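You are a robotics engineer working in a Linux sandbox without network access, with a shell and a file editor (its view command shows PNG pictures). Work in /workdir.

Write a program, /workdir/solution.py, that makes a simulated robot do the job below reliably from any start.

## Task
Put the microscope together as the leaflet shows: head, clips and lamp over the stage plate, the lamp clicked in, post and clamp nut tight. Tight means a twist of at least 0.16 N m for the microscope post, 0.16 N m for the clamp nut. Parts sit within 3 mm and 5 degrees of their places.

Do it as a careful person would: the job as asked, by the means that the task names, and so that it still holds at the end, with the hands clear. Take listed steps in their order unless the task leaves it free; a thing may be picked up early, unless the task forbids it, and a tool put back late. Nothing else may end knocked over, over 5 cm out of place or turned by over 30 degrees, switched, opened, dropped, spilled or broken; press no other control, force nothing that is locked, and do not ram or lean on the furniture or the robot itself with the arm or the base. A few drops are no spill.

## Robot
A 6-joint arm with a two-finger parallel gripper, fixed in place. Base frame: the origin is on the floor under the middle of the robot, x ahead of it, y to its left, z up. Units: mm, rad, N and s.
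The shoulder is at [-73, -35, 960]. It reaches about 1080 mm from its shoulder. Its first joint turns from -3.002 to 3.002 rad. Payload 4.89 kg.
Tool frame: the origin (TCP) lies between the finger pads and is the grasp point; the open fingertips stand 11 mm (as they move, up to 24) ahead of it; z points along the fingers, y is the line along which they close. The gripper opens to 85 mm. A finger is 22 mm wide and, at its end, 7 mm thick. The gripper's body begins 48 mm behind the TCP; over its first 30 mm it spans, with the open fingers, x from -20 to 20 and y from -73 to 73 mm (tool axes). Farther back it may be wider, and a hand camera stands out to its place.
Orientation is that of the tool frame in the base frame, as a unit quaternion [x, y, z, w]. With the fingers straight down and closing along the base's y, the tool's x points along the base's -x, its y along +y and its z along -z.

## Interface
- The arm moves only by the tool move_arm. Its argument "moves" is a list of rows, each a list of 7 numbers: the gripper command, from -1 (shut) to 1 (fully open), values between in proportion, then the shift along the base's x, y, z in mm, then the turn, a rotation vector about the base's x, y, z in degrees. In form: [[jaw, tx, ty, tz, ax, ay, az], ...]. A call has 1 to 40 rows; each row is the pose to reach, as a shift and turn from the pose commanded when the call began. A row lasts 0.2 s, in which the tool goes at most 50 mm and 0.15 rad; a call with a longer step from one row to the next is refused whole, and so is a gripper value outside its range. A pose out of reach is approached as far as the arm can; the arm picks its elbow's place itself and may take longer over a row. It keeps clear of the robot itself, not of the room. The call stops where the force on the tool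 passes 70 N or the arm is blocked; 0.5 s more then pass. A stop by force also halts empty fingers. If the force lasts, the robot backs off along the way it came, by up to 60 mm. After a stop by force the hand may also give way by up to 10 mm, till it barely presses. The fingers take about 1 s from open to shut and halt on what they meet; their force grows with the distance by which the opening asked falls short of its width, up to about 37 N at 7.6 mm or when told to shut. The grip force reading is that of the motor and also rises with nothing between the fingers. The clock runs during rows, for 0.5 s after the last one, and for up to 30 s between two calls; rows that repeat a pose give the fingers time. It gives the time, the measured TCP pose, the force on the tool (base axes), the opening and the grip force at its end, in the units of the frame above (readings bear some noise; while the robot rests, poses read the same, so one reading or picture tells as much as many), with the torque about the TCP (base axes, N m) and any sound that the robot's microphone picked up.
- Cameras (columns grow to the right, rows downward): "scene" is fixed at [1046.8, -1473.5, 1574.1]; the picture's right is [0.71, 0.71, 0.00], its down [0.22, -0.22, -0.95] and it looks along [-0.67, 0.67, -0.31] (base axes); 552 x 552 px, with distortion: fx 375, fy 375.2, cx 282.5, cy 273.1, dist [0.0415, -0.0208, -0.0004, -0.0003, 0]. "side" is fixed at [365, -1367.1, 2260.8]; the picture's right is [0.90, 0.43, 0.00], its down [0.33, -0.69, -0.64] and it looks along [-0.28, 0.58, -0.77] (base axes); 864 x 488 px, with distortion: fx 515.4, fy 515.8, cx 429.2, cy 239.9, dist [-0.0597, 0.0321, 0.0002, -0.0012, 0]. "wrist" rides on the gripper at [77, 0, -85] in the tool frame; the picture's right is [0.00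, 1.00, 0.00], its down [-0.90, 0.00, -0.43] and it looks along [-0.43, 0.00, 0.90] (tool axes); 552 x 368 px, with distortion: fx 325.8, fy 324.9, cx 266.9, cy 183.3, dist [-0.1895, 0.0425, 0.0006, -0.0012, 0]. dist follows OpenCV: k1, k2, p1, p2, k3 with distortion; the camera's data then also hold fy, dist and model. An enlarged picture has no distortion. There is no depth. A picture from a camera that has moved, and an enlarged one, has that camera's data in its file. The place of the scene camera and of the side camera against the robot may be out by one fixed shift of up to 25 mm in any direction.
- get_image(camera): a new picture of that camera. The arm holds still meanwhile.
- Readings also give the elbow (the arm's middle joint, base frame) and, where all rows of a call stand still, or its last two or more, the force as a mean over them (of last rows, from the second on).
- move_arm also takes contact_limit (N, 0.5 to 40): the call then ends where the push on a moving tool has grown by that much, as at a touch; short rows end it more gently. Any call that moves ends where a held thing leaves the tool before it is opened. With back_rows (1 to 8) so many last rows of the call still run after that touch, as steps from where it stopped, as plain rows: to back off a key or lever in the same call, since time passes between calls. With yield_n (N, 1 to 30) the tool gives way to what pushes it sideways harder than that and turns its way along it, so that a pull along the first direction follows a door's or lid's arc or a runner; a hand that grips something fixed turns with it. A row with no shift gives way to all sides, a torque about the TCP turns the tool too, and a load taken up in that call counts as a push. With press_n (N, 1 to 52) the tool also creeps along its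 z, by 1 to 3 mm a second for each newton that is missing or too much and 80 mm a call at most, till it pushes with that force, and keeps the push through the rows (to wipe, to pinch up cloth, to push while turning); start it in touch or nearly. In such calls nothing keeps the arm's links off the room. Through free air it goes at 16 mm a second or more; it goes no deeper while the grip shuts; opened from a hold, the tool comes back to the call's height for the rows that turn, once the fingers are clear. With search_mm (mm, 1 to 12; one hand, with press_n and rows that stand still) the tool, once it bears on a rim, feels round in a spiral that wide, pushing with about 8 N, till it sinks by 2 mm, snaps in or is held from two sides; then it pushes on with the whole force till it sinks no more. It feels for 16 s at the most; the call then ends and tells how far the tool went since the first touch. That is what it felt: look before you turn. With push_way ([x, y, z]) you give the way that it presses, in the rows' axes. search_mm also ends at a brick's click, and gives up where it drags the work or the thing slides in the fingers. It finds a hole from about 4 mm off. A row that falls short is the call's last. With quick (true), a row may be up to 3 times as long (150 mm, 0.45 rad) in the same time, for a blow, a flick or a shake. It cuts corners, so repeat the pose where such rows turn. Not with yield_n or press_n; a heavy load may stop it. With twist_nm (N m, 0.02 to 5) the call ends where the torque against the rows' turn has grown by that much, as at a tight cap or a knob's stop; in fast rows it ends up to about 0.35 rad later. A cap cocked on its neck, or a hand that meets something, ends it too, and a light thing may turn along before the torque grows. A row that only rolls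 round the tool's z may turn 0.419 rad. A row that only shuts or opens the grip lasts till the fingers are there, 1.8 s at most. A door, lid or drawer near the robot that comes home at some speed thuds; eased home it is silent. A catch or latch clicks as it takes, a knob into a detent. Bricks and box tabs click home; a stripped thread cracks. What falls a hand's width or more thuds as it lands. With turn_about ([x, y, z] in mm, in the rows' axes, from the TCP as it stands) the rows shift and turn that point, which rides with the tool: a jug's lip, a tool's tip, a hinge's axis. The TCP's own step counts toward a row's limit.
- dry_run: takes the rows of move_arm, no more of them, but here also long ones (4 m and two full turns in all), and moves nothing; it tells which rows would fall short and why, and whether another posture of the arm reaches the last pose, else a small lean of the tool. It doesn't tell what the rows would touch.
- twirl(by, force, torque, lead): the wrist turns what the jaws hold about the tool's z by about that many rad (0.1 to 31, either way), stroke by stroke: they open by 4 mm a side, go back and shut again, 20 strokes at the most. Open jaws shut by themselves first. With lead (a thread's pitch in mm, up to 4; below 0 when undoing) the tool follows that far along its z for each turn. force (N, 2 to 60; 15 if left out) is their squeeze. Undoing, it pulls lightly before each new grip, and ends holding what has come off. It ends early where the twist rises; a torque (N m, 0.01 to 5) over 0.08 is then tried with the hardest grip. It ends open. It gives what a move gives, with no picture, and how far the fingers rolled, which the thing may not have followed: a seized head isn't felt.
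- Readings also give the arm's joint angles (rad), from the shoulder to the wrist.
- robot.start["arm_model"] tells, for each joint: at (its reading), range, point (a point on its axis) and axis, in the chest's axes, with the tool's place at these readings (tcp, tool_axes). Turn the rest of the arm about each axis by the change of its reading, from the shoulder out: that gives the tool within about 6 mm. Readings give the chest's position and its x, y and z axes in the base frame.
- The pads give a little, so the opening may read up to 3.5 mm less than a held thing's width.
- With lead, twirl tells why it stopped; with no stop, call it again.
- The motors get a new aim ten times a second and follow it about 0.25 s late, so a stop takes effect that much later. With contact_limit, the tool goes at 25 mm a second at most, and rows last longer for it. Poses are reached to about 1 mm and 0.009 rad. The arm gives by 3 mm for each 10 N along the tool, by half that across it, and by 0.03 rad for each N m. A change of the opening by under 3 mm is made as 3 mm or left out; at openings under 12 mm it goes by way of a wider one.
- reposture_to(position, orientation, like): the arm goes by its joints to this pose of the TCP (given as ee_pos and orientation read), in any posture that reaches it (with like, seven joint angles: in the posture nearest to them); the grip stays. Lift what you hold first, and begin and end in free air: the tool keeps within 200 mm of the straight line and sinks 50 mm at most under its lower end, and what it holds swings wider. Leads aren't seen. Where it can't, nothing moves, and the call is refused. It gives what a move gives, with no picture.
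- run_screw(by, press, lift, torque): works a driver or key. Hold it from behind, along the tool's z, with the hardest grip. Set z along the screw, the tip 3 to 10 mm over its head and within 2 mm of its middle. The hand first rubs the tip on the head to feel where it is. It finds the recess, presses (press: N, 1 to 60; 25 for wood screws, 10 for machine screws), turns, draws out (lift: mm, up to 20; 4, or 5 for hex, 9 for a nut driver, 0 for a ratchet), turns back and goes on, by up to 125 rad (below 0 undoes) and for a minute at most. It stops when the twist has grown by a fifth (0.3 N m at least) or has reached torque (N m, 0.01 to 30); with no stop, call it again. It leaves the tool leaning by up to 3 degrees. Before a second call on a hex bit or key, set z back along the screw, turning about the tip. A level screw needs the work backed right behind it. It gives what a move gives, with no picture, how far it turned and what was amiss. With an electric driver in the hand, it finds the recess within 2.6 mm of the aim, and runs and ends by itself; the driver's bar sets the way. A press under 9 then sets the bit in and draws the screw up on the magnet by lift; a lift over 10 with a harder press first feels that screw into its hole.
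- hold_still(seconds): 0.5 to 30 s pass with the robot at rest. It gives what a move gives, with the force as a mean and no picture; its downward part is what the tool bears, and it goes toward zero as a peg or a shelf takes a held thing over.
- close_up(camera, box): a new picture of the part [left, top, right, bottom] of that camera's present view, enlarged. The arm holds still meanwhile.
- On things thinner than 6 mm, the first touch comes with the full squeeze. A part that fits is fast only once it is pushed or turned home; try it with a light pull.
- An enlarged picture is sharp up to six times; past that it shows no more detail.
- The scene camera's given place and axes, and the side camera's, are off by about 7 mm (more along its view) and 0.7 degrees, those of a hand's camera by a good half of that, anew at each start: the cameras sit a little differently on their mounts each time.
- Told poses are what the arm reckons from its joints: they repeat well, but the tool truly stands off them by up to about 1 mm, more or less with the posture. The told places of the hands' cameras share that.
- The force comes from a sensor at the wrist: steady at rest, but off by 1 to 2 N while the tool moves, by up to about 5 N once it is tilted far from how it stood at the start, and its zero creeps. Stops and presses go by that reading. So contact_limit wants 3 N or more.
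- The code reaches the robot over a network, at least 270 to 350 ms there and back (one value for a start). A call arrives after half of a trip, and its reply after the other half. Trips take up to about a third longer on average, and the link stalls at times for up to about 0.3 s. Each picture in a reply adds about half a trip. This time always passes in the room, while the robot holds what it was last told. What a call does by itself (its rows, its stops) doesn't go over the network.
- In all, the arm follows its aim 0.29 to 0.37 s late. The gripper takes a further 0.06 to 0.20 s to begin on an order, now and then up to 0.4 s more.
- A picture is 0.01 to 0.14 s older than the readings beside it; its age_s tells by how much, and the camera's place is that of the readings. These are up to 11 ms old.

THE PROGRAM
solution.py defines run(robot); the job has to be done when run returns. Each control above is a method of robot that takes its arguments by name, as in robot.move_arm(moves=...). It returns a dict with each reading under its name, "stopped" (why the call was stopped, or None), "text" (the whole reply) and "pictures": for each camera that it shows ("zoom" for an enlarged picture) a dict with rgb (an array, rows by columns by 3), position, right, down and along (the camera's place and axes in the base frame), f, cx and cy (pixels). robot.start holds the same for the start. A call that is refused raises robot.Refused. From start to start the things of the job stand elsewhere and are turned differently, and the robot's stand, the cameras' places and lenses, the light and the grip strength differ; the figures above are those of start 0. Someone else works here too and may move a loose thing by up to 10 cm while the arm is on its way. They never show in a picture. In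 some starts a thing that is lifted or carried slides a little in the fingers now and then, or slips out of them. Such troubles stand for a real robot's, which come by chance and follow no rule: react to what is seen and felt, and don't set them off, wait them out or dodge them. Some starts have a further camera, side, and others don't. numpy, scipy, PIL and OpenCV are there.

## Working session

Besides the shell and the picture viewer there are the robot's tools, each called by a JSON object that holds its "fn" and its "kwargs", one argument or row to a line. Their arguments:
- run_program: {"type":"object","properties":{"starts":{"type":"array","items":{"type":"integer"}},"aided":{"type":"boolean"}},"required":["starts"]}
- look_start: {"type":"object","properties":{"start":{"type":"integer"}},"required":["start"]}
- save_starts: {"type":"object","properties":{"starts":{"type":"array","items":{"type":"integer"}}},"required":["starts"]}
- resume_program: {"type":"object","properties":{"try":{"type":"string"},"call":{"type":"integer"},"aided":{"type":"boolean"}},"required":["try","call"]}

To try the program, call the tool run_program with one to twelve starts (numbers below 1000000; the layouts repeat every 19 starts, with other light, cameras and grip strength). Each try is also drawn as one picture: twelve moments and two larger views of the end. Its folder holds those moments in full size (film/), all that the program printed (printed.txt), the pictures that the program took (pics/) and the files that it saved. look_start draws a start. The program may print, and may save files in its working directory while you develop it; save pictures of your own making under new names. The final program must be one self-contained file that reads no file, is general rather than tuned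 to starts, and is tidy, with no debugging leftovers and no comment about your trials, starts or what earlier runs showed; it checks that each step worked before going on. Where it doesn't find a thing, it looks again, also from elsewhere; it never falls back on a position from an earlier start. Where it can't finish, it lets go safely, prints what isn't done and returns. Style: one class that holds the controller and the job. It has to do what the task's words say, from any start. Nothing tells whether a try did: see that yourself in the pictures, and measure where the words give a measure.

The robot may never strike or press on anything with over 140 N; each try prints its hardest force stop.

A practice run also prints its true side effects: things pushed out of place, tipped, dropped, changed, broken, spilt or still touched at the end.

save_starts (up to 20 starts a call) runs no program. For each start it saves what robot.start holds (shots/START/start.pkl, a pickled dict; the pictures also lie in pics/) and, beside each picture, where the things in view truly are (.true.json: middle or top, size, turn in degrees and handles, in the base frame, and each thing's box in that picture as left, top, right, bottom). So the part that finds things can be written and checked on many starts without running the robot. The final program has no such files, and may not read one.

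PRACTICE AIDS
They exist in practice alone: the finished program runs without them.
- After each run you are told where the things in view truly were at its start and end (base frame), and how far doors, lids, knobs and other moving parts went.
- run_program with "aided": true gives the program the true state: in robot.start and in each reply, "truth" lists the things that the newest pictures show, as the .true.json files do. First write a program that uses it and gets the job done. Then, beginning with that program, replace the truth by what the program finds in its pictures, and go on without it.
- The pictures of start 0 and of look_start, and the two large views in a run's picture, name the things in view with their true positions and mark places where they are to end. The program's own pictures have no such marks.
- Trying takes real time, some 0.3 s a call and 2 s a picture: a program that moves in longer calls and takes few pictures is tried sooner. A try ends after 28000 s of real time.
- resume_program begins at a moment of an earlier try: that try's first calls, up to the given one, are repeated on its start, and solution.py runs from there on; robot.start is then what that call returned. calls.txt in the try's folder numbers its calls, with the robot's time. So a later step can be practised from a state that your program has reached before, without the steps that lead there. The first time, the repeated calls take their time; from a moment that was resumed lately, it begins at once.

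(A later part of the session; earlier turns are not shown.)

```bash
cd /workdir/dev; cat parts.py; cat ctl_5.py
```

```text
def rod(a, b, profile, colour, **marks):
    """A lathe shape along the line from a to b; profile is a function of the length."""
    a, b = np.array(a, float), np.array(b, float)
    return lathe(profile(np.linalg.norm(b - a)), colour, pose(a, swing(Z, b - a)), **marks)


def disc(x, y, radius, z=0.05):
    return lathe([(radius, z), (0, z)], OTHER, pose([x, y, 0]), rims=[0])


def cup(x, y, outer, inner, height):
    return lathe([(outer, 0), (outer, height), (inner, height), (inner, 0)], OTHER, pose([x, y, 0]),
                 rims=[1, 2], limbs=[0])


def rounded_box(low, high, r, colour):
    low, high = np.array(low, float), np.array(high, float)
    corners = [np.array(c) for c in itertools.product(*zip(low + r, high - r))]
    return [box(low + r * (1 - axis), high - r * (1 - axis), colour) for axis in (X, Y, Z)] + [
        rod(a, b, lambda n: [(r, 0), (r, n)], colour, limbs=[0])
        for a, b in itertools.combinations(corners, 2) if np.sum(a != b) == 1]


def tray(*holders):
    corners = [(137.3, 102.3, 5.5), (-137.3, 102.3, 5.5), (-137.3, -102.3, 5.5), (137.3, -102.3, 5.5)]
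    rim = [rod(a, b, lambda n: [(2.5, 0), (2.5, n)], OTHER) for a, b in zip(corners, corners[1:] + corners)]
    return list(holders) + rim


def resting(kind, R, lift=0.0):
    """The pose of a part that lies turned by R, centred over the origin, lift above the floor."""
    cloud = CLOUDS[kind] @ R.T
    low, high = cloud.min(axis=0), cloud.max(axis=0)
    return pose([*-(low + high)[:2] / 2, lift - low[2]], R)


LAMP_HOLDER = (-65, 60, 13)
FLIP_ANGLE = 84
PITCH = 1.25
SNUG, ENOUGH = 0.075, 0.185  # twists in N m: where fast turning ends, and the least that counts as tight
TIGHT = {'post': 0.37, 'nut': 0.225}  # the aims; the post's is higher so that the nut does not turn it
TRAY_OUTLINE = [box([-141, -106, 2], [141, 106, 2], OTHER, edges='t')]
TUBES = [pose([x, -13.6, 99.4], rot(X, 25)) for x in (-28, 28)]
NECK = [(0, 0, 27), (0, 0, 42.7), (0, -2.8, 52.9), (0, -9.8, 57.7), (0, -18.9, 53.1)]
SHAPES = {
    'stand-tray': tray(cup(62, -30, 6.5, 2.1, 13), cup(109, -30, 6.5, 2.1, 13), cup(5, 54.5, 17.5, 13.6, 10),
                       box([65, 27, 0], [105, 67, 7], OTHER)),
    'optics-tray': tray(cup(-65, 60, 10.4, 3.1, 13), cup(55, 35, 27.6, 23.6, 12)),
    'foot': [box([-60, -85, -22], [60, 85, 0], LIGHT, edges='t'),
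             disc(0, -25, 29.4), disc(21, 14, 2.1), disc(-21, 14, 2.1), disc(44, 22, 5.4, 0.2),
             lathe([(16, 0), (16, 4), (3.9, 4)], LIGHT, pose([0, 58, 0]), rims=[1]),
             lathe([(3.9, 4), (3.9, 15.5), (0, 15.5)], CHROME, pose([0, 58, 0]), limbs=[0])],
    'plate': [lathe([(0, 0), (28.3, 0), (29, 0.7), (29, 7), (28.7, 7.3), (0, 7.3)], DARK, rims=[2, 4])],
    'clip': [lathe([(0, -10), (1.9, -10), (1.9, 0), (6, 0), (6, 11.5), (5, 12.6)], CHROME, rims=[3, 5], limbs=[1, 3]),
             lathe([(5, 12.6), (0, 12.6)], LIGHT),
             box([-4, -44, 2.8], [4, -5, 3.6], LIGHT, edges='t')],
    'lamp': [lathe([(0, 0), (9, 0), (9, 24.8), (5.1, 29.6), (0, 29.6)], DARK, rims=[1, 2], limbs=[1, 2]),
             lathe([(0, -10), (2.9, -10), (2.9, 0)], CHROME, limbs=[1]),
             rod((0, -17.5, 53), (0, -25.5, 42.1), lambda n: [(0, 0), (4, 0), (6.4, 3.7), (6.4, n), (0, n)], DARK,
                 rims=[3], limbs=[1, 2])]
    + [rod(a, b, lambda n: [(0, 0), (2.7, 0), (2.7, n), (0, n)], CHROME, limbs=[1]) for a, b in zip(NECK, NECK[1:])],
    'post': [lathe([(0, 0), (13, 0), (13, 70), (10, 70), (10, 118.5), (8, 120.7), (3.9, 120.7), (3.9, 133), (0, 133)],
                   CHROME, rims=[2, 3, 4, 5, 7], limbs=[1, 3, 6])],
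    'ring': [lathe([(10.3, 0.8), (18, 0.8), (18, 11.3), (10.3, 11.3), (10.3, 0.8)], DARK, rims=[0, 1, 2, 3], limbs=[1])],
    'arm': [lathe([(10.2, 0), (18, 0), (18, 40), (10.2, 40), (10.2, 0)], LIGHT, rims=[1, 2, 3], limbs=[1]),
            lathe([(23.3, 9), (29.5, 9), (29.5, 26), (24.5, 26), (23.3, 25), (23.3, 9)], LIGHT, pose([0, -83, 0]),
                  rims=[0, 1, 2, 3], limbs=[1]),
            box([-14, -48.8, 2], [14, -12, 39.7], LIGHT, edges='t'), box([-11, -57, 10], [11, -48.8, 25], LIGHT)]
    + [lathe([(0, 14.3), (12.5, 14.3), (12.5, 26.6), (7, 28.6), (0, 28.6)], DARK, pose([0, -34, 21.5], rot(Y, a)),
             rims=[1, 2, 3], limbs=[1]) for a in (-90, 90)],
    'nut': [lathe([(0, 0.7), (15.1, 0.7), (15.1, 12), (14.6, 12), (14.6, 15.8), (8, 17.5), (0, 18)], DARK,
                  rims=[1, 4], limbs=[1])],
    'head': [lathe([(0, 0), (21.7, 0), (22.7, 1), (22.7, 38)], DARK, rims=[2], limbs=[2])]
    + rounded_box([-44, -25, 38], [44, 25, 72.3], 4, LIGHT)
    + [lathe([(14.5, -38), (14.5, 0), (12, 0), (11.6, -0.5), (11.6, -22), (0, -22)], DARK, at, rims=[1, 2], limbs=[0])
       for at in TUBES],
    'eyepiece': [lathe([(0, 0.5), (11.2, 0.5), (11.2, 20)], CHROME, rims=[1], limbs=[1]),
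                 lathe([(11.2, 20), (14.3, 20), (14.3, 25.6), (14.3, 27.8), (14.3, 41.5), (12.9, 44), (8.5, 44)], DARK,
                       rims=[1, 2, 3, 5, 6], limbs=[1, 3]),
                 lathe([(8.5, 44), (0, 44)], OTHER)],
}
CLOUDS = {kind: surface(shapes) for kind, shapes in SHAPES.items()}
MIDDLES = {kind: (cloud.min(axis=0) + cloud.max(axis=0)) / 2 for kind, cloud in CLOUDS.items()}
RADII = {kind: np.linalg.norm(cloud - MIDDLES[kind], axis=1).max() for kind, cloud in CLOUDS.items()}
UPRIGHT = np.eye(3)
RESTS = {kind: [resting(kind, *way) for way in ways] for kind, ways in {
    'head': [(rot(X, tilt),) for tilt in (0, -90, 88, -123.5, 155)] + [(rot(Y, tilt),) for tilt in (90, -90, 62.5, -62.5)],
    'arm': [(UPRIGHT,), (rot(Y, 90),), (rot(Y, -90),), (rot(X, 180),)],
    'plate': [(UPRIGHT, 7), (UPRIGHT,)],
    'post': [(UPRIGHT,), (rot(X, 90),)],
    'eyepiece': [(UPRIGHT,), (rot(X, 180),), (rot(X, 90),)],
    'ring': [(UPRIGHT,)],
    'nut': [(UPRIGHT,), (rot(X, 180),), (rot(X, 90),)],
    'lamp': [(UPRIGHT, 3), (rot(Y, 90) @ rot(Z, 6),), (rot(Y, -90) @ rot(Z, -6),)],
    'clip': [(UPRIGHT, 3), (rot(X, 16),), (rot(X, 168),), (rot(Y, 90),), (rot(Y, -90),)],
}.items()}
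# Where a part may be gripped: the y of an upright line through it, from and to which height on that line,
# how wide the part is there, and the directions of the closing line (degrees about z, from the part's y).
GRIPS = {
    'plate': [(0, 0.5, 7, 58, [0])],
    'clip': [(0, 0, 12, 12, [90, 270]), (0, 4, 12, 12, [0, 180])],
    'lamp': [(0, 0, 24.8, 18, [90, 270, 6, -6, 174, 186]), (0, 30.5, 43, 5.4, [6, -6, 174, 186])],
    'post': [(0, 85, 118, 20, [0]), (0, 35, 70, 26, [0])],
    'ring': [(0, 0.5, 11.5, 36, [0])],
    'arm': [(-15.4, 27, 40, 66.8, [0, 180])],
    'nut': [(0, 1, 15, 30, [0])],
    'head': [(0, 42, 69, 50, [0, 180]), (0, 4, 27, 45.4, [90, 270])],
    'eyepiece': [(0, 22, 42, 28.6, [0])],
}
# The leaflet's steps: the part, what it goes onto, its place there, and how far it goes in.
STEPS = {
    'plate': ('foot', pose([0, -25, -3.5]), 4),
    'clip 1': ('foot', pose([-21, 14, 0]), 10),
    'clip 2': ('foot', pose([21, 14, 0]), 10),
    'lamp': ('foot', pose([44, 22, 0], rot(Z, -43.1)), 10),
    'post': ('foot', pose([0, 58, 4]), 12),
    'ring': ('foot', pose([0, 58, 74]), 64),
    'arm': ('foot', pose([0, 58, 86]), 52),
    'nut': ('foot', pose([0, 58, 126.5]), 12),
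    'head': ('arm', pose([0, -83, -12]), 38),
    'eyepiece 1': ('head', TUBES[0] @ pose([0, 0, -20]), 20),
    'eyepiece 2': ('head', TUBES[1] @ pose([0, 0, -20]), 20),
}
ROUND = ('plate', 'post', 'ring', 'nut', 'eyepiece')
TRAYS = ('stand-tray', 'optics-tray')
SCREWED = ('post', 'nut')
FASTENED = ('lamp', 'post', 'nut')
SHORT = {'plate': 0.8, 'lamp': 1.0, 'post': 5.4, 'nut': 7.4}  # how far above its place a part is first borne
PLATE_DROP = 3.0  # the plate's recess leaves too little to grip, so it is let go above its place
PARTS = ('head', 'arm', 'plate', 'post', 'eyepiece 1', 'eyepiece 2', 'ring', 'nut', 'lamp', 'clip 1', 'clip 2')


def kind_of(name):
    return name.split()[0]


def floor_rests(kind):
    """The rests of a part that need no holder."""
    return [rest for rest in RESTS[kind] if apply(rest, CLOUDS[kind])[:, 2].min() < 1]


def any_rests(kind):
    """Poses of a part with any side up, as when it leans on something."""
    if kind in ROUND:
        return [resting(kind, rot(X, tilt)) for tilt in range(0, 91 if kind in ('plate', 'ring') else 181, 10)]
    return [resting(kind, rot(X, tilt) @ rot(Z, way)) for tilt in range(0, 181, 18)
            for way in np.linspace(0, 360, 1 + int(19 * np.sin(np.radians(tilt))), endpoint=False)]


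def apart(kind, a, b):
    """How far two poses of a part differ, in mm and in degrees; a round part may be turned about its axis."""
    middle = MIDDLES[kind]
    cosine = a[:3, 2] @ b[:3, 2] if kind in ROUND else (np.trace(a[:3, :3].T @ b[:3, :3]) - 1) / 2
    return np.linalg.norm(apply(a, middle) - apply(b, middle)), np.degrees(np.arccos(np.clip(cosine, -1, 1)))


def spins(kind, T):
    """The poses that a part at T can't be told from; for a round part, the first has its y level."""
    if kind not in ROUND:
        return [T]
    start = np.degrees(np.arctan2(T[2, 1], T[2, 0]))
    return [T @ pose(R=rot(Z, start + turn)) for turn in range(0, 360, 20)]


def grip_cost(grip, depth):
    """How poor a grip is when the fingertips go this far past the part's axis: by the length that the pads hold."""
    held = 0.5 * np.count_nonzero(grip['strip'] < depth - 0.7)
    return 14 / held + 6 / grip['width'] if held >= 2 else np.inf


class Trouble(Exception):
    """A step that did not go as it should; the greater its weight, the less often it is tried again."""

    def __init__(self, what, weight=1):
        super().__init__(what)
        self.weight = weight

    # ---------------------------------------------------------------- handling

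    def portrait(self, kind, T):
        return self.picture(apply(T, MIDDLES[kind]), RADII[kind] + 8)

    def in_hand(self, enough):
        """The held part's pose in the tool as a picture shows it, and how much of its outline was seen."""
        kind = kind_of(self.held)
        view = self.portrait(kind, self.tool @ self.grasp)
        pads = pose((tip(self.width) - 6) * Z)
        sag = -self.tool[2, :3] * [1, 0, 1]
        others = self.shapes_near(self.tool[:3, 3], 130, [self.held])
        best = (self.grasp, -1.0)
        for slide, turn in itertools.product((0, 4, 8, 13, -4, 19), (0, 10, -10, 22, -22, 40, -40)):
            guess = self.tool @ pose(slide * sag) @ pads @ pose(R=rot(Y, turn)) @ inv(pads) @ self.grasp
            T, support = fit(SHAPES[kind], guess, [view], others, slack=(3, 0.3, 3, 0.7, 7, 2), axes=self.tool[:3, :3],
                             pivot=apply(inv(self.grasp), pads[:3, 3]), wobble=0.01)[:2]
            if support > best[1] + 0.03:
                best = (inv(self.tool) @ T, support)
            if best[1] > enough:
                break
        return best

    def check_grasp(self):
        """Looks whether the held part has slid in the fingers, and allows for that."""
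        before, support_before = self.seen_grasp
        now, support = self.in_hand(support_before - 0.12)
        distance, angle = apart(kind_of(self.held), now, before)
        self.note('grasp', self.held, support, now, before)
        if support < 0.3:
            raise Trouble('it does not lie in the fingers as it should')
        if distance > 1.2 or angle > 2.5:
            self.grasp, self.seen_grasp = now @ inv(before) @ self.grasp, (now, support)

    def pick(self, move):
        """Grips a part, after a last look at it from just before the fingers."""
        name, kind = move['name'], kind_of(move['name'])
        self.set_jaws(move['width'] + 2 * move['take_play'])
        start = self.backed(move['take'] @ move['G'])
        self.travel(start)
        view = self.portrait(kind, move['take'])
        T, support = self.refine(name, move['take'], [view], (1.5, 1, 0.6, 0.4))
        self.note('before', name, support, T)
        blockers = self.shapes_near(self.middle(name), 110, [name])
        in_sight = np.mean(cast(blockers, view['T'][:3, 3], self.cloud(name)[::10])[0] > 0.99) > 0.6
        if in_sight and (support < 0.4 or apart(kind, T, move['take'])[0] > 4.5):
            raise Trouble('it has been moved')
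        T = self.refine(name, move['take'], self.views[name] + [view], (1, 0.6, 0.4, 0.3))[0]
        grip = pose(apply(T, MIDDLES[kind]) - apply(move['take'], MIDDLES[kind])) @ move['take'] @ move['G']
        self.move(grip, step=10, contact_limit=6)
        self.note('down', name, 0, self.tool, grip)
        if np.linalg.norm(self.tool[:3, 3] - grip[:3, 3]) > 2.5:
            self.move(start, step=10)
            raise Trouble('the fingers met something on their way to it')
        self.set_jaws(0)
        if not -4 < self.width - move['width'] < 2:
            self.release(move['width'] + 2 * move['take_play'])
            raise Trouble('the fingers did not close on it as they should')
        self.held, self.held_width, self.free_force = name, self.width, self.force
        self.grasp = pose(-Y * (inv(self.tool) @ grip)[1, 3]) @ inv(self.tool) @ T
        self.seen_grasp = self.in_hand(0.55)
        self.note('shut', name, self.seen_grasp[1], self.seen_grasp[0], self.grasp)
        if self.seen_grasp[1] < 0.5 or np.any(np.greater(apart(kind, self.seen_grasp[0], self.grasp), (2.5, 4))):
            self.seen_grasp = (self.grasp, 0.7)

    def lift(self, axis, height):
        if not self.move(pose(height * axis) @ self.tool, step=6, contact_limit=20):
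            raise Trouble('it does not come free')

    def release(self, width):
        """Takes the load off what is held, opens to this width and backs away."""
        if self.held:
            self.move(pose(0.2 * (self.force - self.free_force)) @ self.tool, settle=1)
            self.shift(self.held, self.tool @ self.grasp)
            self.held = None
        self.set_jaws(width)
        self.move(self.backed(self.tool), step=12)

    def left(self, place, axis):
        """How far the held part still is above this place."""
        return ((self.tool @ self.grasp)[:3, 3] - place[:3, 3]) @ axis

    def lower(self, place, axis, depth, short=0.0, base=None):
        """Brings the held part over place and down along axis till it is no more than short above it."""
        if base:
            in_base = inv(self.things[base]) @ place
        self.travel(pose((depth + 20) * axis) @ place @ inv(self.grasp))
        for search in (3, 5, 7):
            self.check_grasp()
            if base:
                if not self.base_stands(base):
                    raise Trouble(f'the {base} has been moved')
                place = self.things[base] @ in_base
            self.free_force = self.force
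            end = place @ inv(self.grasp)
            way = self.between(self.tool, pose((depth + 14) * axis) @ end, 5)
            self.follow(way + self.between(way[-1], pose(-(1 if base else 4) * axis) @ end, 5), contact_limit=5)
            self.note('touch', self.held, self.left(place, axis), self.tool @ self.grasp, place)
            if depth and self.left(place, axis) > short + (1.8 if short else 3):
                self.jolted = True
                self.press(axis, 8, search_mm=search)
                self.note('felt', self.held, self.left(place, axis), self.tool @ self.grasp, place)
            if self.left(place, axis) < short + (3 if depth else 6):
                return
            self.lift(axis, depth + 20 - self.left(place, axis))
        raise Trouble('it does not go into its place')

    def straighten(self, goal):
        """Turns the held part in its seat, about the upright through its origin, till it points like goal."""
        T = self.tool @ self.grasp
        turn = pose(T[:3, 3], rotvec(Z * turn_between(T, goal)[2])) @ pose(-T[:3, 3])
        self.move(turn @ self.tool, step=1, turn=0.015)
        self.note('turned', self.held, 0, self.tool @ self.grasp, goal)

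    def click_in(self):
        for force in (26, 36):
            if 'lamp' not in self.fastened:
                self.press(Z, force)
                self.note('pressed', 'lamp', self.left(self.goal('lamp'), Z), self.tool @ self.grasp, self.goal('lamp'))

    def tighten(self, aim, width):
        """Turns what is between the jaws on in small steps, with the hardest grip; returns the highest twist felt."""
        zero, twist = self.reply['wrist_torque'][2], 0.0
        self.set_jaws(0)
        for count in range(26):
            self.move(self.tool @ pose(R=rot(Z, 2.7)), turn=0.03, settle=1)
            twist = max(twist, self.reply['wrist_torque'][2] - zero)
            self.note('twist', self.held, self.reply['wrist_torque'][2] - zero, None)
            if twist > aim or count > 7 and twist < SNUG:
                break
        self.set_jaws(width)
        return twist

    def screw_in(self, name, width):
        """Spins a part that stands on its thread down with a light grip, and then tightens it."""
        T = self.things[name] = self.tool @ self.grasp
        self.held = None
        centred = pose([*T[:2, 3], self.tool[2, 3]], swing(self.tool[:3, 2], -Z) @ self.tool[:3, :3])
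        if np.linalg.norm((centred - self.tool)[:3, 3]) > 2 or self.tool[2, 2] > -np.cos(np.radians(2)):
            self.set_jaws(width)
            self.move(centred, step=3)
        squeeze, snug = 12, SNUG
        for _ in range(9):
            self.command(self.robot.twirl, by=31, force=squeeze, torque=snug, lead=PITCH)
            self.jaw = self.width / 42.5 - 1
            self.note('twirl', name, self.left(self.goal(name), Z), self.tool, centred)
            if 'torque asked' in self.reply['text']:
                self.move(pose(self.tool[:3, 3], centred[:3, :3]))
                if self.tighten(TIGHT[name], width) > ENOUGH:
                    self.fastened.add(name)
                    break
                squeeze, snug = squeeze + 4, snug + 0.025
        self.things[name] = pose([*T[:2, 3], self.goal(name)[2, 3]], self.goal(name)[:3, :3])

    def flip(self, start):
        """Rights a clip that hangs leaf down in the fingers by drawing the leaf's tip over the tray."""
        self.travel(pose(12 * Z) @ start @ inv(self.grasp))
        self.check_grasp()
        knob = 6 * Z
        flat = start[:3, :3] @ rot(X, -FLIP_ANGLE)
        first = start @ inv(self.grasp)
        upright = turn_between(pose(), pose(R=swing(first[:3, 2], -Z)))
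        stops = [first]
        for angle in np.linspace(FLIP_ANGLE, 16, 18):
            height = -((CLOUDS['clip'] - knob) @ rot(X, angle).T)[:, 2].min()
            drawn = 56 * (np.cos(np.radians(angle)) - np.cos(np.radians(FLIP_ANGLE)))
            centre = np.r_[(apply(start, knob) + drawn * flat[:, 1])[:2], self.floor + 3.5 + height]
            R = rotvec(upright * np.clip((48 - angle) / 28, 0, 1)) @ first[:3, :3]
            stops.append(pose(centre, R) @ pose(-apply(self.grasp, knob)))
        self.free_force = self.force
        self.follow([T for a, b in zip([self.tool] + stops, stops) for T in self.between(a, b, 5, 0.07)], contact_limit=18)
        self.note('flipped', self.held, 0, self.tool, stops[-1])
        self.grasp = inv(self.tool) @ pose(centre, flat @ rot(X, 16)) @ pose(-knob)

    # ---------------------------------------------------------------- the job

    def carry(self, move, engaged):
        """Lifts the part just gripped and brings it to where the move puts it."""
        name, aim = move['name'], move['aim']
        base, _, depth = STEPS[name]
        self.lift(self.goal(name)[:3, 2] if engaged else Z, depth + 10 if engaged else 18)
        if aim == 'goal':
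            place = pose(-PLATE_DROP * Z * (name == 'plate')) @ move['put']
            self.lower(place, place[:3, 2], depth, SHORT.get(name, 0), base)
        elif aim == 'flip':
            self.flip(move['put'])
        else:
            self.lower(move['put'], Z, depth * (aim == 'holder'))

    def advance(self, wanted):
        """Makes the next move toward fitting a part; returns the name of the part that was handled."""
        move = self.plan(wanted, pose(PLATE_DROP * Z * (wanted == 'plate')) @ self.goal(wanted))
        name = move['name']
        engaged = self.engaged(name)
        in_seat = move['aim'] == 'goal' and (engaged if name in FASTENED else self.seated(name))
        width = move['width'] + 2 * move['put_play']
        self.note('plan', move)
        try:
            self.pick(move)
            if not in_seat:
                self.carry(move, engaged)
            elif name not in SCREWED:
                self.straighten(self.goal(name))
        except Trouble:
            self.failed_grips.append(move['take'] @ move['G'])
            self.put_back(move, in_seat)
            raise
        if name == 'lamp' and in_seat:
            self.click_in()
        elif name in SCREWED and move['aim'] == 'goal':
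            self.screw_in(name, width)
        self.release(width)
        return name

    def put_back(self, move, in_seat):
        """Sets what is still held down where it was taken from, or failing that below the hand."""
        if self.held and not in_seat:
            try:
                self.travel(pose(35 * Z) @ move['take'] @ inv(self.grasp))
            except Trouble:
                if not self.held:
                    return
            self.free_force = self.force
            self.move(pose(-Z * (self.tool[2, 3] - self.floor)) @ self.tool, step=5, contact_limit=5)
        if self.held:
            self.release(move['width'] + 2 * move['take_play'])

    def install(self, name):
        """Works on one step of the leaflet till pictures show it done; returns the counts of moves and mishaps."""
        moves = mishaps = 0
        self.failed_grips = []
        reviewed = name not in self.things or self.engaged(name)
        while moves < 10 and mishaps < 8:
            try:
                if not reviewed:
                    reviewed = True
                    self.review(name)
                if self.jolted:
                    self.check_foot()
                self.locate(name)
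                if self.sits(name):
                    self.done.append(name)
                    return moves, mishaps
                if self.engaged(name) and (name in self.fastened or name not in FASTENED):
                    self.corrections[name] = min(3, self.corrections[name] + 1)
                if STEPS[name][0] != 'foot':
                    self.measure(STEPS[name][0])
                handled = self.advance(name)
                moves += 1
                if handled != name:
                    self.locate(handled)
            except Trouble as trouble:
                print(f'{name}: {trouble}')
                self.jolted = True
                mishaps += trouble.weight
        raise Trouble(f'the {name} could not be fitted')

    def find_work(self):
        for _ in range(3):
            foot = self.search_foot()
            if foot is not None:
                self.things['foot'] = foot
                if self.calibrate():
                    self.survey()
                    return
                self.camera_error = pose()
        raise Trouble('the microscope foot cannot be found')

    def assemble(self):
        """Takes the leaflet's steps in their order, and goes back to any that an inspection calls into doubt."""
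        fitted = set()
        for _ in range(4 * len(STEPS)):
            name = next((name for name in STEPS if name not in self.done), None)
            if name is None:
                return
            self.note('step', name)
            try:
                moves, mishaps = self.install(name)
            except Trouble:
                if not (name in fitted and name in self.things and self.engaged(name)):
                    raise
                self.doubtful.append(name)
                self.done.append(name)
                continue
            fitted.add(name)
            if moves and name == 'nut' and 'arm' in self.done:
                self.done.remove('arm')
            if mishaps or moves and (name in ('nut', 'head') or len(self.done) == len(STEPS)):
                self.inspect()
        raise Trouble('the parts do not stay in their places')

    def run(self):
        try:
            if not self.things:
                self.find_work()
            self.assemble()
        except Trouble as trouble:
            print(f'Stopped: {trouble}.')
        with contextlib.suppress(Trouble):
            self.move(self.raised(self.tool, self.floor + 350))
        undone = [name for name in STEPS if name not in self.done or name in self.doubtful]
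        print(f'Not done: {", ".join(undone)}.' if undone else 'The microscope is assembled.')
```

{"fn": "run_program", "kwargs": {
  "starts": [59,60,62,63,64,65]
}}

```text
start 59: the program ran to its end; ended at 1336 s after 455 calls; force stops 0; side effects: none; picture: runs/031_start59/film.png
truly, at the start (base frame, mm): round stage plate middle [265.0, 682.0, 754.0], turned -45.0 degrees; stage clip middle [215.0, 600.0, 758.0], turned -45.0 degrees; stop ring middle [166.0, 696.0, 750.0], turned -45.0 degrees; focus arm middle [120.0, 771.0, 764.0], turned -45.0 degrees; microscope head middle [570.0, 419.0, 797.0], turned -170.0 degrees; eyepiece middle [418.0, 393.0, 766.0], turned -44.0 degrees; eyepiece middle [539.0, 313.0, 766.0], turned 71.0 degrees; spot lamp middle [501.0, 462.0, 783.0], turned -44.0 degrees; microscope post middle [216.0, 746.0, 811.0], turned -45.0 degrees; clamp nut middle [126.0, 656.0, 753.0], turned -45.0 degrees; blue parts tray middle [517.0, 374.0, 748.0], turned -44.0 degrees; microscope foot middle [357.0, 555.0, 759.0], turned -45.0 degrees; microscope leaflet middle [584.0, 747.0, 873.0], turned -48.0 degrees
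truly, at the end (base frame, mm): round stage plate middle [340.0, 536.0, 762.0], turned -72.0 degrees; stage clip middle [340.0, 565.0, 763.0], turned -46.0 degrees; stage clip middle [369.0, 535.0, 763.0], turned -46.0 degrees; stop ring middle [400.0, 594.0, 842.0], turned -66.0 degrees; focus arm middle [365.0, 562.0, 868.0], turned -48.0 degrees; microscope head middle [338.0, 538.0, 889.0], turned -47.0 degrees; eyepiece middle [309.0, 549.0, 937.0], turned -27.0 degrees; eyepiece middle [347.0, 508.0, 937.0], turned 90.0 degrees; spot lamp middle [394.0, 537.0, 788.0], turned -46.0 degrees; microscope post middle [399.0, 594.0, 833.0], turned -76.0 degrees; clamp nut middle [399.0, 594.0, 897.0], turned 178.0 degrees; microscope foot middle [358.0, 554.0, 759.0], turned -46.0 degrees; microscope leaflet middle [584.0, 747.0, 873.0], turned -48.0 degrees; blue parts tray middle [173.0, 711.0, 748.0], turned -45.0 degrees; blue parts tray middle [517.0, 374.0, 748.0], turned -44.0 degrees
arm: there is no way to grip it
arm: there is no way to grip it
The microscope is assembled.

start 60: the program ran to its end; ended at 1429 s after 494 calls; force stops 0; side effects: none; picture: runs/031_start60/film.png
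truly, at the start (base frame, mm): round stage plate middle [269.0, 690.0, 754.0], turned -48.0 degrees; stop ring middle [171.0, 710.0, 750.0], turned -48.0 degrees; focus arm middle [129.0, 787.0, 764.0], turned -48.0 degrees; microscope head middle [569.0, 359.0, 797.0], turned -52.0 degrees; eyepiece middle [413.0, 414.0, 766.0], turned -52.0 degrees; eyepiece middle [453.0, 363.0, 766.0], turned -52.0 degrees; spot lamp middle [486.0, 437.0, 752.0], turned -114.0 degrees; microscope post middle [223.0, 757.0, 811.0], turned -48.0 degrees; clamp nut middle [128.0, 673.0, 753.0], turned -48.0 degrees; blue parts tray middle [509.0, 381.0, 748.0], turned -52.0 degrees; microscope foot middle [357.0, 555.0, 759.0], turned -45.0 degrees
truly, at the end (base frame, mm): round stage plate middle [339.0, 538.0, 762.0], turned -78.0 degrees; stage clip middle [368.0, 537.0, 763.0], turned -44.0 degrees; stage clip middle [338.0, 567.0, 763.0], turned -45.0 degrees; stop ring middle [397.0, 597.0, 842.0], turned -134.0 degrees; focus arm middle [364.0, 563.0, 868.0], turned -44.0 degrees; microscope head middle [339.0, 537.0, 889.0], turned -44.0 degrees; eyepiece middle [309.0, 547.0, 937.0], turned -32.0 degrees; eyepiece middle [350.0, 508.0, 937.0], turned -27.0 degrees; spot lamp middle [393.0, 540.0, 788.0], turned -46.0 degrees; microscope post middle [397.0, 597.0, 833.0], turned -64.0 degrees; clamp nut middle [397.0, 597.0, 897.0], turned -165.0 degrees; microscope foot middle [356.0, 556.0, 759.0], turned -44.0 degrees; blue parts tray middle [509.0, 381.0, 748.0], turned -52.0 degrees; blue parts tray middle [179.0, 724.0, 748.0], turned -48.0 degrees
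ring: it has been moved
plate: there is no way to grip it
The microscope is assembled.

start 62: the program ran to its end; ended at 1238 s after 423 calls; force stops 0; side effects: none; picture: runs/031_start62/film.png
truly, at the start (base frame, mm): round stage plate middle [232.0, 797.0, 754.0], turned -47.0 degrees; stage clip middle [127.0, 721.0, 752.0], turned -36.0 degrees; stage clip middle [179.0, 716.0, 758.0], turned -47.0 degrees; stop ring middle [134.0, 815.0, 750.0], turned -47.0 degrees; focus arm middle [91.0, 891.0, 764.0], turned -47.0 degrees; microscope head middle [525.0, 447.0, 797.0], turned -39.0 degrees; eyepiece middle [360.0, 466.0, 766.0], turned -39.0 degrees; eyepiece middle [467.0, 415.0, 766.0], turned 51.0 degrees; spot lamp middle [430.0, 528.0, 752.0], turned -130.0 degrees; microscope post middle [185.0, 863.0, 811.0], turned -47.0 degrees; clamp nut middle [92.0, 776.0, 753.0], turned -47.0 degrees; microscope foot middle [322.0, 661.0, 759.0], turned -45.0 degrees; blue parts tray middle [461.0, 455.0, 748.0], turned -39.0 degrees; blue parts tray middle [142.0, 829.0, 748.0], turned -47.0 degrees
truly, at the end (base frame, mm): round stage plate middle [304.0, 643.0, 762.0], turned -60.0 degrees; stage clip middle [333.0, 642.0, 763.0], turned -46.0 degrees; stage clip middle [303.0, 672.0, 763.0], turned -45.0 degrees; stop ring middle [363.0, 701.0, 842.0], turned -78.0 degrees; focus arm middle [329.0, 668.0, 868.0], turned -45.0 degrees; microscope head middle [304.0, 643.0, 889.0], turned -45.0 degrees; eyepiece middle [274.0, 653.0, 937.0], turned -35.0 degrees; eyepiece middle [314.0, 613.0, 937.0], turned 70.0 degrees; spot lamp middle [358.0, 644.0, 788.0], turned -45.0 degrees; microscope post middle [363.0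, 701.0, 833.0], turned -73.0 degrees; clamp nut middle [363.0, 701.0, 897.0], turned 173.0 degrees; microscope foot middle [321.0, 661.0, 759.0], turned -45.0 degrees; microscope leaflet middle [467.0, 910.0, 873.0], turned -35.0 degrees; blue parts tray middle [142.0, 829.0, 748.0], turned -47.0 degrees; blue parts tray middle [461.0, 455.0, 748.0], turned -39.0 degrees
The microscope is assembled.

start 63: the program ran to its end; ended at 1175 s after 408 calls; force stops 0; side effects: none; picture: runs/031_start63/film.png
truly, at the start (base frame, mm): round stage plate middle [547.0, 449.0, 754.0], turned -104.0 degrees; stage clip middle [462.0, 495.0, 758.0], turned -104.0 degrees; stage clip middle [451.0, 450.0, 758.0], turned -104.0 degrees; stop ring middle [509.0, 542.0, 750.0], turned -104.0 degrees; focus arm middle [550.0, 619.0, 764.0], turned -104.0 degrees; microscope head middle [570.0, 65.0, 797.0], turned 105.0 degrees; eyepiece middle [438.0, 100.0, 766.0], turned -76.0 degrees; eyepiece middle [502.0, 78.0, 766.0], turned 113.0 degrees; spot lamp middle [484.0, -6.0, 752.0], turned -165.0 degrees; microscope post middle [577.0, 524.0, 811.0], turned -104.0 degrees; clamp nut middle [454.0, 556.0, 753.0], turned -104.0 degrees; blue parts tray middle [512.0, 31.0, 748.0], turned -76.0 degrees; microscope foot middle [545.0, 290.0, 759.0], turned -90.0 degrees; microscope leaflet middle [806.0, 287.0, 873.0], turned -84.0 degrees
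truly, at the end (base frame, mm): round stage plate middle [520.0, 290.0, 762.0], turned -90.0 degrees; stage clip middle [540.0, 311.0, 763.0], turned -90.0 degrees; stage clip middle [540.0, 269.0, 763.0], turned -90.0 degrees; stop ring middle [603.0, 290.0, 842.0], turned -127.0 degrees; focus arm middle [556.0, 289.0, 868.0], turned -89.0 degrees; microscope head middle [520.0, 289.0, 889.0], turned -89.0 degrees; eyepiece middle [505.0, 317.0, 937.0], turned -78.0 degrees; eyepiece middle [506.0, 261.0, 937.0], turned 127.0 degrees; spot lamp middle [559.0, 253.0, 788.0], turned -90.0 degrees; microscope post middle [603.0, 290.0, 833.0], turned -134.0 degrees; clamp nut middle [603.0, 290.0, 897.0], turned 146.0 degrees; microscope foot middle [545.0, 290.0, 759.0], turned -90.0 degrees; blue parts tray middle [512.0, 31.0, 748.0], turned -76.0 degrees; microscope leaflet middle [806.0, 287.0, 873.0], turned -84.0 degrees
The microscope is assembled.

start 64: the program ran to its end; ended at 1305 s after 454 calls; force stops 0; side effects: none; picture: runs/031_start64/film.png
truly, at the start (base frame, mm): round stage plate middle [265.0, 753.0, 754.0], turned -45.0 degrees; stage clip middle [182.0, 703.0, 758.0], turned -45.0 degrees; stage clip middle [215.0, 670.0, 758.0], turned -45.0 degrees; stop ring middle [157.0, 789.0, 750.0], turned -134.0 degrees; focus arm middle [120.0, 841.0, 764.0], turned -45.0 degrees; microscope head middle [518.0, 354.0, 797.0], turned 82.0 degrees; eyepiece middle [402.0, 469.0, 766.0], turned -52.0 degrees; eyepiece middle [453.0, 449.0, 766.0], turned -32.0 degrees; spot lamp middle [502.0, 501.0, 753.0], turned -9.0 degrees; microscope post middle [216.0, 817.0, 811.0], turned -45.0 degrees; clamp nut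 middle [126.0, 727.0, 753.0], turned -45.0 degrees; blue parts tray middle [498.0, 435.0, 748.0], turned -52.0 degrees
truly, at the end (base frame, mm): round stage plate middle [340.0, 608.0, 762.0], turned -89.0 degrees; stage clip middle [369.0, 607.0, 763.0], turned -45.0 degrees; stage clip middle [339.0, 637.0, 763.0], turned -44.0 degrees; stop ring middle [398.0, 666.0, 842.0], turned 155.0 degrees; focus arm middle [365.0, 634.0, 868.0], turned -45.0 degrees; microscope head middle [339.0, 609.0, 889.0], turned -46.0 degrees; eyepiece middle [309.0, 619.0, 937.0], turned -42.0 degrees; eyepiece middle [348.0, 579.0, 937.0], turned -28.0 degrees; spot lamp middle [393.0, 610.0, 788.0], turned -44.0 degrees; microscope post middle [398.0, 667.0, 833.0], turned -68.0 degrees; clamp nut middle [398.0, 667.0, 897.0], turned 179.0 degrees; microscope foot middle [357.0, 626.0, 759.0], turned -45.0 degrees; microscope leaflet middle [536.0, 865.0, 873.0], turned -27.0 degrees; blue parts tray middle [498.0, 435.0, 748.0], turned -52.0 degrees
arm: it slipped out of the fingers
The microscope is assembled.

start 65: the program ran to its end; ended at 1312 s after 463 calls; force stops 0; side effects: none; picture: runs/031_start65/film.png
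truly, at the start (base frame, mm): round stage plate middle [231.0, 720.0, 754.0], turned -43.0 degrees; stage clip middle [149.0, 667.0, 758.0], turned -43.0 degrees; stage clip middle [183.0, 636.0, 758.0], turned -43.0 degrees; stop ring middle [141.0, 717.0, 750.0], turned 132.0 degrees; focus arm middle [83.0, 804.0, 764.0], turned -43.0 degrees; microscope head middle [501.0, 344.0, 797.0], turned 65.0 degrees; eyepiece middle [382.0, 427.0, 766.0], turned -41.0 degrees; eyepiece middle [414.0, 391.0, 766.0], turned 132.0 degrees; spot lamp middle [450.0, 445.0, 752.0], turned 149.0 degrees; microscope post middle [180.0, 782.0, 811.0], turned -43.0 degrees; clamp nut middle [92.0, 690.0, 753.0], turned -43.0 degrees; blue parts tray middle [482.0, 414.0, 748.0], turned -41.0 degrees; microscope foot middle [322.0, 590.0, 759.0], turned -45.0 degrees
truly, at the end (base frame, mm): round stage plate middle [304.0, 573.0, 762.0], turned -58.0 degrees; stage clip middle [303.0, 602.0, 763.0], turned -45.0 degrees; stage clip middle [333.0, 572.0, 763.0], turned -45.0 degrees; stop ring middle [363.0, 631.0, 842.0], turned 111.0 degrees; focus arm middle [330.0, 598.0, 868.0], turned -44.0 degrees; microscope head middle [305.0, 572.0, 889.0], turned -44.0 degrees; eyepiece middle [315.0, 542.0, 937.0], turned -35.0 degrees; eyepiece middle [275.0, 581.0, 937.0], turned 175.0 degrees; spot lamp middle [358.0, 574.0, 788.0], turned -45.0 degrees; microscope post middle [362.0, 631.0, 833.0], turned -62.0 degrees; clamp nut middle [362.0, 631.0, 897.0], turned -169.0 degrees; microscope foot middle [321.0, 590.0, 759.0], turned -45.0 degrees; blue parts tray middle [482.0, 413.0, 748.0], turned -41.0 degrees; blue parts tray middle [138.0, 746.0, 748.0], turned -43.0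 degrees; microscope leaflet middle [447.0, 824.0, 873.0], turned -51.0 degrees
plate: it does not go into its place
The microscope is assembled.
```

```bash
cd /workdir/dev; cat ctl_1.py ctl_2.py
```

```text
CAMERA_MOUNT = pose([77, 0, -85], Rotation.from_matrix([[0, -0.9028, -0.43], [1, 0, 0], [0, -0.43, 0.9028]]).as_matrix())
DOWN = np.diag([-1.0, 1.0, -1.0])
BENCH_GUESS = 740.0
WRIST_RADIUS = 62.0
LEAFLET_DISTANCE = 160.0  # from the middle of the foot to the leaflet that stands behind it


def tip(width):
    """How far the fingertips stand ahead of the TCP at this opening."""
    return 24.3 - 57.15 * (1 - np.sqrt(1 - ((width / 2 - 5.87) / 57.15) ** 2))


def hand_boxes(width):
    """The fingers, links, body and camera as boxes (low and high corners) in the tool frame."""
    h, t = width / 2, tip(width)
    side = np.array([[[-11, h, t - 7], [11, h + 8, t]], [[-11, h, t - 38], [11, h + 13, t - 7]],
                     [[-19, h, t - 60], [19, h + 32, t - 38]], [[-20, 0, -90], [20, max(h + 32, 68), -50]]])
    other = np.stack([side[:, 0], side[:, 1]], axis=1)
    other[:, :, 1] = -side[:, ::-1, 1]
    return np.vstack([side, other, [[[-52, -42, -150], [40, 42, -70]], [[40, -17, -125], [104, 17, -78]],
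                                    [[-45, -45, -300], [45, 45, -150]]]])


class MicroscopeJob:
    """Controls the arm and assembles the microscope."""

    def __init__(self, robot):
        self.robot = robot
        model = robot.start['arm_model']
        points = np.array(model['point']) + robot.start['chest position']
        side = unit(model['axis'][1])
        flat = points - np.outer(points @ side, side)
        self.shoulder = points[0]
        self.side_offset = (points[6] - points[0]) @ side
        self.upper_arm = np.linalg.norm(flat[3] - flat[1])
        self.forearm = np.linalg.norm(flat[4] - flat[3])
        tcp, axes = np.array(model['tcp']) + robot.start['chest position'], np.array(model['tool_axes'])
        self.hand_length = (tcp - points[5]) @ axes[2]
        self.wrist_length = (points[4] - points[6]) @ unit(model['axis'][5])
        self.roll_limit = model['range'][6][1]
        self.lens = robot.start['pictures']['wrist']
        self.camera_error = pose()
        self.jaw, self.held_width = 1.0, 0.0
        self.things, self.done, self.held, self.grasp = {}, [], None, pose()
        self.views, self.last_seen, self.fastened = {}, {}, set()
        self.corrections = dict.fromkeys(STEPS, 0)
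        self.failed_grips, self.doubtful, self.jolted = [], [], False
        self.seen_grasp, self.free_force = (pose(), 0.0), np.zeros(3)
        self.floor, self.white = BENCH_GUESS, np.ones(3)
        self.take(robot.start)

    # ---------------------------------------------------------------- arm

    def take(self, reply):
        self.reply = reply
        self.tool = pose(reply['ee_pos'], Rotation.from_quat(reply['orientation']).as_matrix())
        self.force = np.array(reply['contact_force'], float)
        self.width = float(reply['gripper_width'])

    def command(self, control, **arguments):
        """Calls one of the robot's controls, and notices a click or a lost part."""
        try:
            self.take(control(**arguments))
        except self.robot.Refused as refusal:
            raise Trouble(f'the robot refused a move ({refusal})') from None
        if self.held == 'lamp' and 'snap' in self.reply['text']:
            self.fastened.add('lamp')
        if self.held and ('left the tool' in self.reply['text']
                          or self.width < min(self.held_width - 3, 0.6 * self.held_width)):
            name, self.held = self.held, None
            self.last_seen[name] = apply(self.tool @ self.grasp, MIDDLES[kind_of(name)])
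            del self.things[name]
            self.set_jaws(max(60, self.held_width + 10))
            raise Trouble('it slipped out of the fingers')

    def posture(self, T):
        """Elbow-up posture for the tool pose T: the angles that orient the tool, the wrist's
        joints and the reach to spare in mm (negative where T can't be taken)."""
        z = T[:3, 2]
        wrist = T[:3, 3] - self.hand_length * z
        r = wrist - self.shoulder
        pan = np.arctan2(r[1], r[0]) - np.arcsin(min(1.0, self.side_offset / np.hypot(r[0], r[1])))
        out, side = np.array([np.cos(pan), np.sin(pan), 0]), np.array([-np.sin(pan), np.cos(pan), 0])
        axis = unit(np.cross(side, z))
        inner = wrist + self.wrist_length * axis
        span = np.hypot((inner - self.shoulder) @ out, inner[2] - self.shoulder[2])
        roll = np.arctan2(-axis @ T[:3, 1], axis @ T[:3, 0])
        angles = np.array([pan, np.arctan2(axis[2], -axis @ out), np.arccos(side @ z), roll])
        spare = min(self.upper_arm + self.forearm - 8 - span, span - 240, 300 * (self.roll_limit - 0.12 - abs(roll)))
        return angles, np.array([wrist, inner, inner - self.side_offset * side]), spare

    @staticmethod
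    def orientation(angles):
        pan, pitch, yaw, roll = angles
        out, side = np.array([np.cos(pan), np.sin(pan), 0]), np.array([-np.sin(pan), np.cos(pan), 0])
        axis = -out * np.cos(pitch) + Z * np.sin(pitch)
        z = side * np.cos(yaw) + np.cross(axis, side) * np.sin(yaw)
        x = axis * np.cos(roll) + np.cross(z, axis) * np.sin(roll)
        return np.c_[x, np.cross(z, x), z]

    def between(self, a, b, step=40.0, turn=0.13):
        """Poses from a (left out) to b on a straight line, turning the way the wrist's range allows."""
        qa, qb = self.posture(a)[0], self.posture(b)[0]
        n = int(max(1, np.ceil(np.linalg.norm(b[:3, 3] - a[:3, 3]) / step),
                    np.ceil(np.linalg.norm(turn_between(a, b)) / turn), np.ceil(abs(qb[3] - qa[3]) / turn)))
        while True:
            way = [pose(a[:3, 3] + (b[:3, 3] - a[:3, 3]) * k / n, self.orientation(qa + (qb - qa) * k / n))
                   for k in range(1, n + 1)]
            if max(np.linalg.norm(turn_between(p, q)) for p, q in zip([a] + way, way)) <= 1.1 * turn:
                return way
            n += 1 + n // 8

    def follow(self, way, settle=2, **options):
        """Runs through these tool poses; False if a call was stopped."""
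        way = list(way) + [way[-1]] * settle
        origin = self.tool
        for first in range(0, len(way), 40):
            part = way[first:first + 40]
            rows = [[self.jaw, *(T[:3, 3] - origin[:3, 3]), *np.degrees(turn_between(origin, T))] for T in part]
            self.command(self.robot.move_arm, moves=[[float(v) for v in row] for row in rows], **options)
            origin = part[-1]
            if self.reply['stopped'] or np.linalg.norm(self.tool[:3, 3] - origin[:3, 3]) > 15:
                return False
        return True

    def move(self, T, step=40.0, turn=0.13, **options):
        return self.follow(self.between(self.tool, T, step, turn), **options)

    def set_jaws(self, width):
        self.jaw = float(np.clip(width / 42.5 - 1, -1, 1))
        self.command(self.robot.move_arm, moves=[[self.jaw, 0, 0, 0, 0, 0, 0]] * 2)

    def press(self, axis, force, **options):
        """Pushes the held part against axis with this force."""
        rows = [[self.jaw, 0, 0, 0, 0, 0, 0]] * 8
        self.command(self.robot.move_arm, moves=rows, press_n=force, push_way=(-axis).tolist(), **options)

    def note(self, *a):
        pass

    # ---------------------------------------------------------------- pictures

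    def picture(self, centre, radius):
        """An enlarged, undistorted wrist picture of the ball round centre."""
        lens = self.lens
        height, width = lens['rgb'].shape[:2]
        c = apply(inv(self.tool @ CAMERA_MOUNT @ self.camera_error), centre)
        xy = c[:2] / c[2]
        r2 = xy @ xy
        u, v = xy * (1 + lens['dist'][0] * r2 + lens['dist'][1] * r2 * r2) * lens['f'] + [lens['cx'], lens['cy']]
        half = float(np.clip(lens['f'] * radius / c[2], height / 12, height / 2))
        wide = min(half * width / height, width / 2)
        u, v = np.clip(u, wide, width - wide), np.clip(v, half, height - half)
        shot = self.robot.close_up(camera='wrist', box=[int(u - wide), int(v - half), int(u + wide), int(v + half)])
        return self.make_view(shot['pictures']['zoom'])

    def make_view(self, shot):
        told = self.tool @ CAMERA_MOUNT
        image = cv2.GaussianBlur(np.asarray(shot['rgb'], np.float32), (0, 0), 0.9)
        return dict(image=image, told=told, T=told @ self.camera_error, f=shot['f'],
                    c=np.array([shot['cx'], shot['cy']]),
                    hand=[box(low, high, DARK, self.tool) for low, high in hand_boxes(self.width)[:8]])

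    def viewpoint(self, centre, distance, heading, slant):
        """Tool pose whose camera sees centre above the fingers, looking slant degrees off the vertical."""
        R = rot(Z, heading) @ rot(Y, 15 - slant) @ DOWN
        eye = centre - distance * (R @ rot(Y, -15) @ Z)
        return pose(eye - R @ CAMERA_MOUNT[:3, 3], R)

    # ---------------------------------------------------------------- finding the work

    def foot_in(self, view):
        """The foot's pose if this view shows it: a pale oblong of its size that bears its holes."""
        image = view['image']
        bright = image.sum(axis=2)
        pale = (image[..., 0] > 0.96 * image[..., 1]) & (bright > 0.55 * np.percentile(bright, 98))
        low, cell = view['T'][:2, 3] - 700, 2.0
        plan = from_above(view, pale.astype(np.uint8), BENCH_GUESS + 22, low, low + 1400, cell)
        plan = cv2.morphologyEx(plan, cv2.MORPH_OPEN, np.ones((5, 5), np.uint8))
        best = (None, 0.55)
        for contour in cv2.findContours(plan, cv2.RETR_EXTERNAL, cv2.CHAIN_APPROX_SIMPLE)[0]:
            centre, size, angle = cv2.minAreaRect(contour)
            short, long = sorted(np.array(size) * cell)
            if not (100 < short < 155 and 140 < long < 210):
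                continue
            middle = np.r_[low + np.array(centre) * cell, BENCH_GUESS + 22]
            for flip, scale in itertools.product((0, 180), (1.0, 172 / long)):
                eye = view['T'][:3, 3]
                T = pose(eye + (middle - eye) * scale, rot(Z, angle + flip + 90 * (size[0] > size[1])))
                T, support = fit(SHAPES['foot'], T, [view], reaches=(12, 8, 5, 3, 2, 1), slack=(20, 20, 20, 1, 1, 10))[:2]
                support *= fit(SHAPES['foot'][1:], T, [view], reaches=(1,), slack=[0.1] * 6)[1]
                if support > best[1]:
                    best = (level(T), support)
        return best[0]

    def search_foot(self):
        """Sweeps the surroundings with the wrist camera, starting where the arm stands."""
        r = self.tool[:3, 3] - self.shoulder
        first = np.degrees(np.arctan2(r[1], r[0]))
        for radius, turn in itertools.product((500, 620), (0, -30, -60, 30, 60, -90, 90)):
            R = rot(Z, first + turn)
            T = pose(self.shoulder + R @ [radius, 0, 160], R @ rot(Y, -12) @ DOWN)
            if abs(first + turn) < 140 and self.move(T):
                foot = self.foot_in(self.picture(apply(T, [0, 0, 300]), 1000))
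                if foot is not None:
                    return foot
        return None

    def calibrate(self):
        """Finds how the wrist camera sits on its mount, the foot's exact pose, and the light's colour."""
        views = self.look(self.cloud('foot'), 7, 260, ['foot'])
        foot, support, self.camera_error, _ = fit(
            SHAPES['foot'], self.things['foot'], views, reaches=(12, 8, 5, 3, 2, 1.2, 0.8, 0.5, 0.3, 0.3),
            slack=(20, 20, 20, 0.01, 0.01, 5), camera=self.camera_error)
        self.things['foot'], self.floor = foot, foot[2, 3] - 22
        spots = apply(foot, [[[45, -40, 0], [-45, -40, 0], [-40, 40, 0], [0, 25, 0], [35, 50, 0]]])
        self.white = np.median([sample(v['image'], project(v, spots)) for v in views], axis=(0, 1, 2)) / [1, 0.97, 0.88]
        return support > 0.8

    def blueness(self, view):
        image = view['image'] / self.white
        return np.clip((image[..., 2] / (image[..., 1] + 0.002) - 1) / 0.3, 0, 1).astype(np.float32)

    def blue_patches(self, view):
        """The level poses of the tray-sized blue patches in a view."""
        low, cell = view['T'][:2, 3] - 900, 2.0
        plan = from_above(view, (self.blueness(view) > 0.5).astype(np.uint8), self.floor + 6, low, low + 1800, cell)
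        plan = cv2.morphologyEx(plan, cv2.MORPH_OPEN, np.ones((2, 2)))
        found = []
        for contour in cv2.findContours(plan, cv2.RETR_EXTERNAL, cv2.CHAIN_APPROX_SIMPLE)[0]:
            centre, size, angle = cv2.minAreaRect(contour)
            if 120 < min(size) * cell < 260 and max(size) * cell < 340:
                middle = [*(low + np.array(centre) * cell), self.floor + 4]
                found.append(pose(middle, rot(Z, angle + 90 * (size[0] < size[1]))))
        return found

    def fit_tray(self, patch, views):
        """Which tray a blue patch is, told by its holders, and its pose, taken from its outline."""
        guesses = [T for view in views for T in self.blue_patches(view) if np.linalg.norm((T - patch)[:3, 3]) < 100]
        blue = [dict(view, image=np.dstack([60 * self.blueness(view)] * 3)) for view in views]
        T = max((fit(TRAY_OUTLINE, T, blue, reaches=(10, 6, 4, 3), slack=(15, 15, 0.01, 0.01, 0.01, 5))
                 for T in guesses + [patch]), key=lambda found: found[1])[0]
        ways = [(kind, T @ pose(R=rot(Z, flip))) for kind in TRAYS for flip in (0, 180)]
        return max(ways, key=lambda way: fit(SHAPES[way[0]], way[1], views, reaches=(2, 1),
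                                             slack=(1, 1, 0.1, 0.1, 0.1, 0.1))[1])

    def survey(self):
        """Looks over the trays beside the foot and finds the parts."""
        areas = []
        for x in (0, -250, 250):
            overview = self.look(apply(self.things['foot'], [[x - 400, 0, 0], [x + 400, 0, 0]]), 1, 560)[0]
            for patch in self.blue_patches(overview):
                if all(np.linalg.norm((patch - area[1])[:3, 3]) > 150 for area in areas):
                    views = self.look(apply(patch, [[-120, -85, 0], [120, 85, 40]]), 3, 420)
                    kind, T = self.fit_tray(patch, views)
                    self.things[kind] = T
                    areas.append((views, T, (300, 230)))
            if len(areas) >= len(TRAYS):
                break
        for name in PARTS:
            T, score = self.recognise(name, areas, RESTS[kind_of(name)])
            self.note('survey', name, score, T)
            if score > 0.3:
                self.things[name] = T
```

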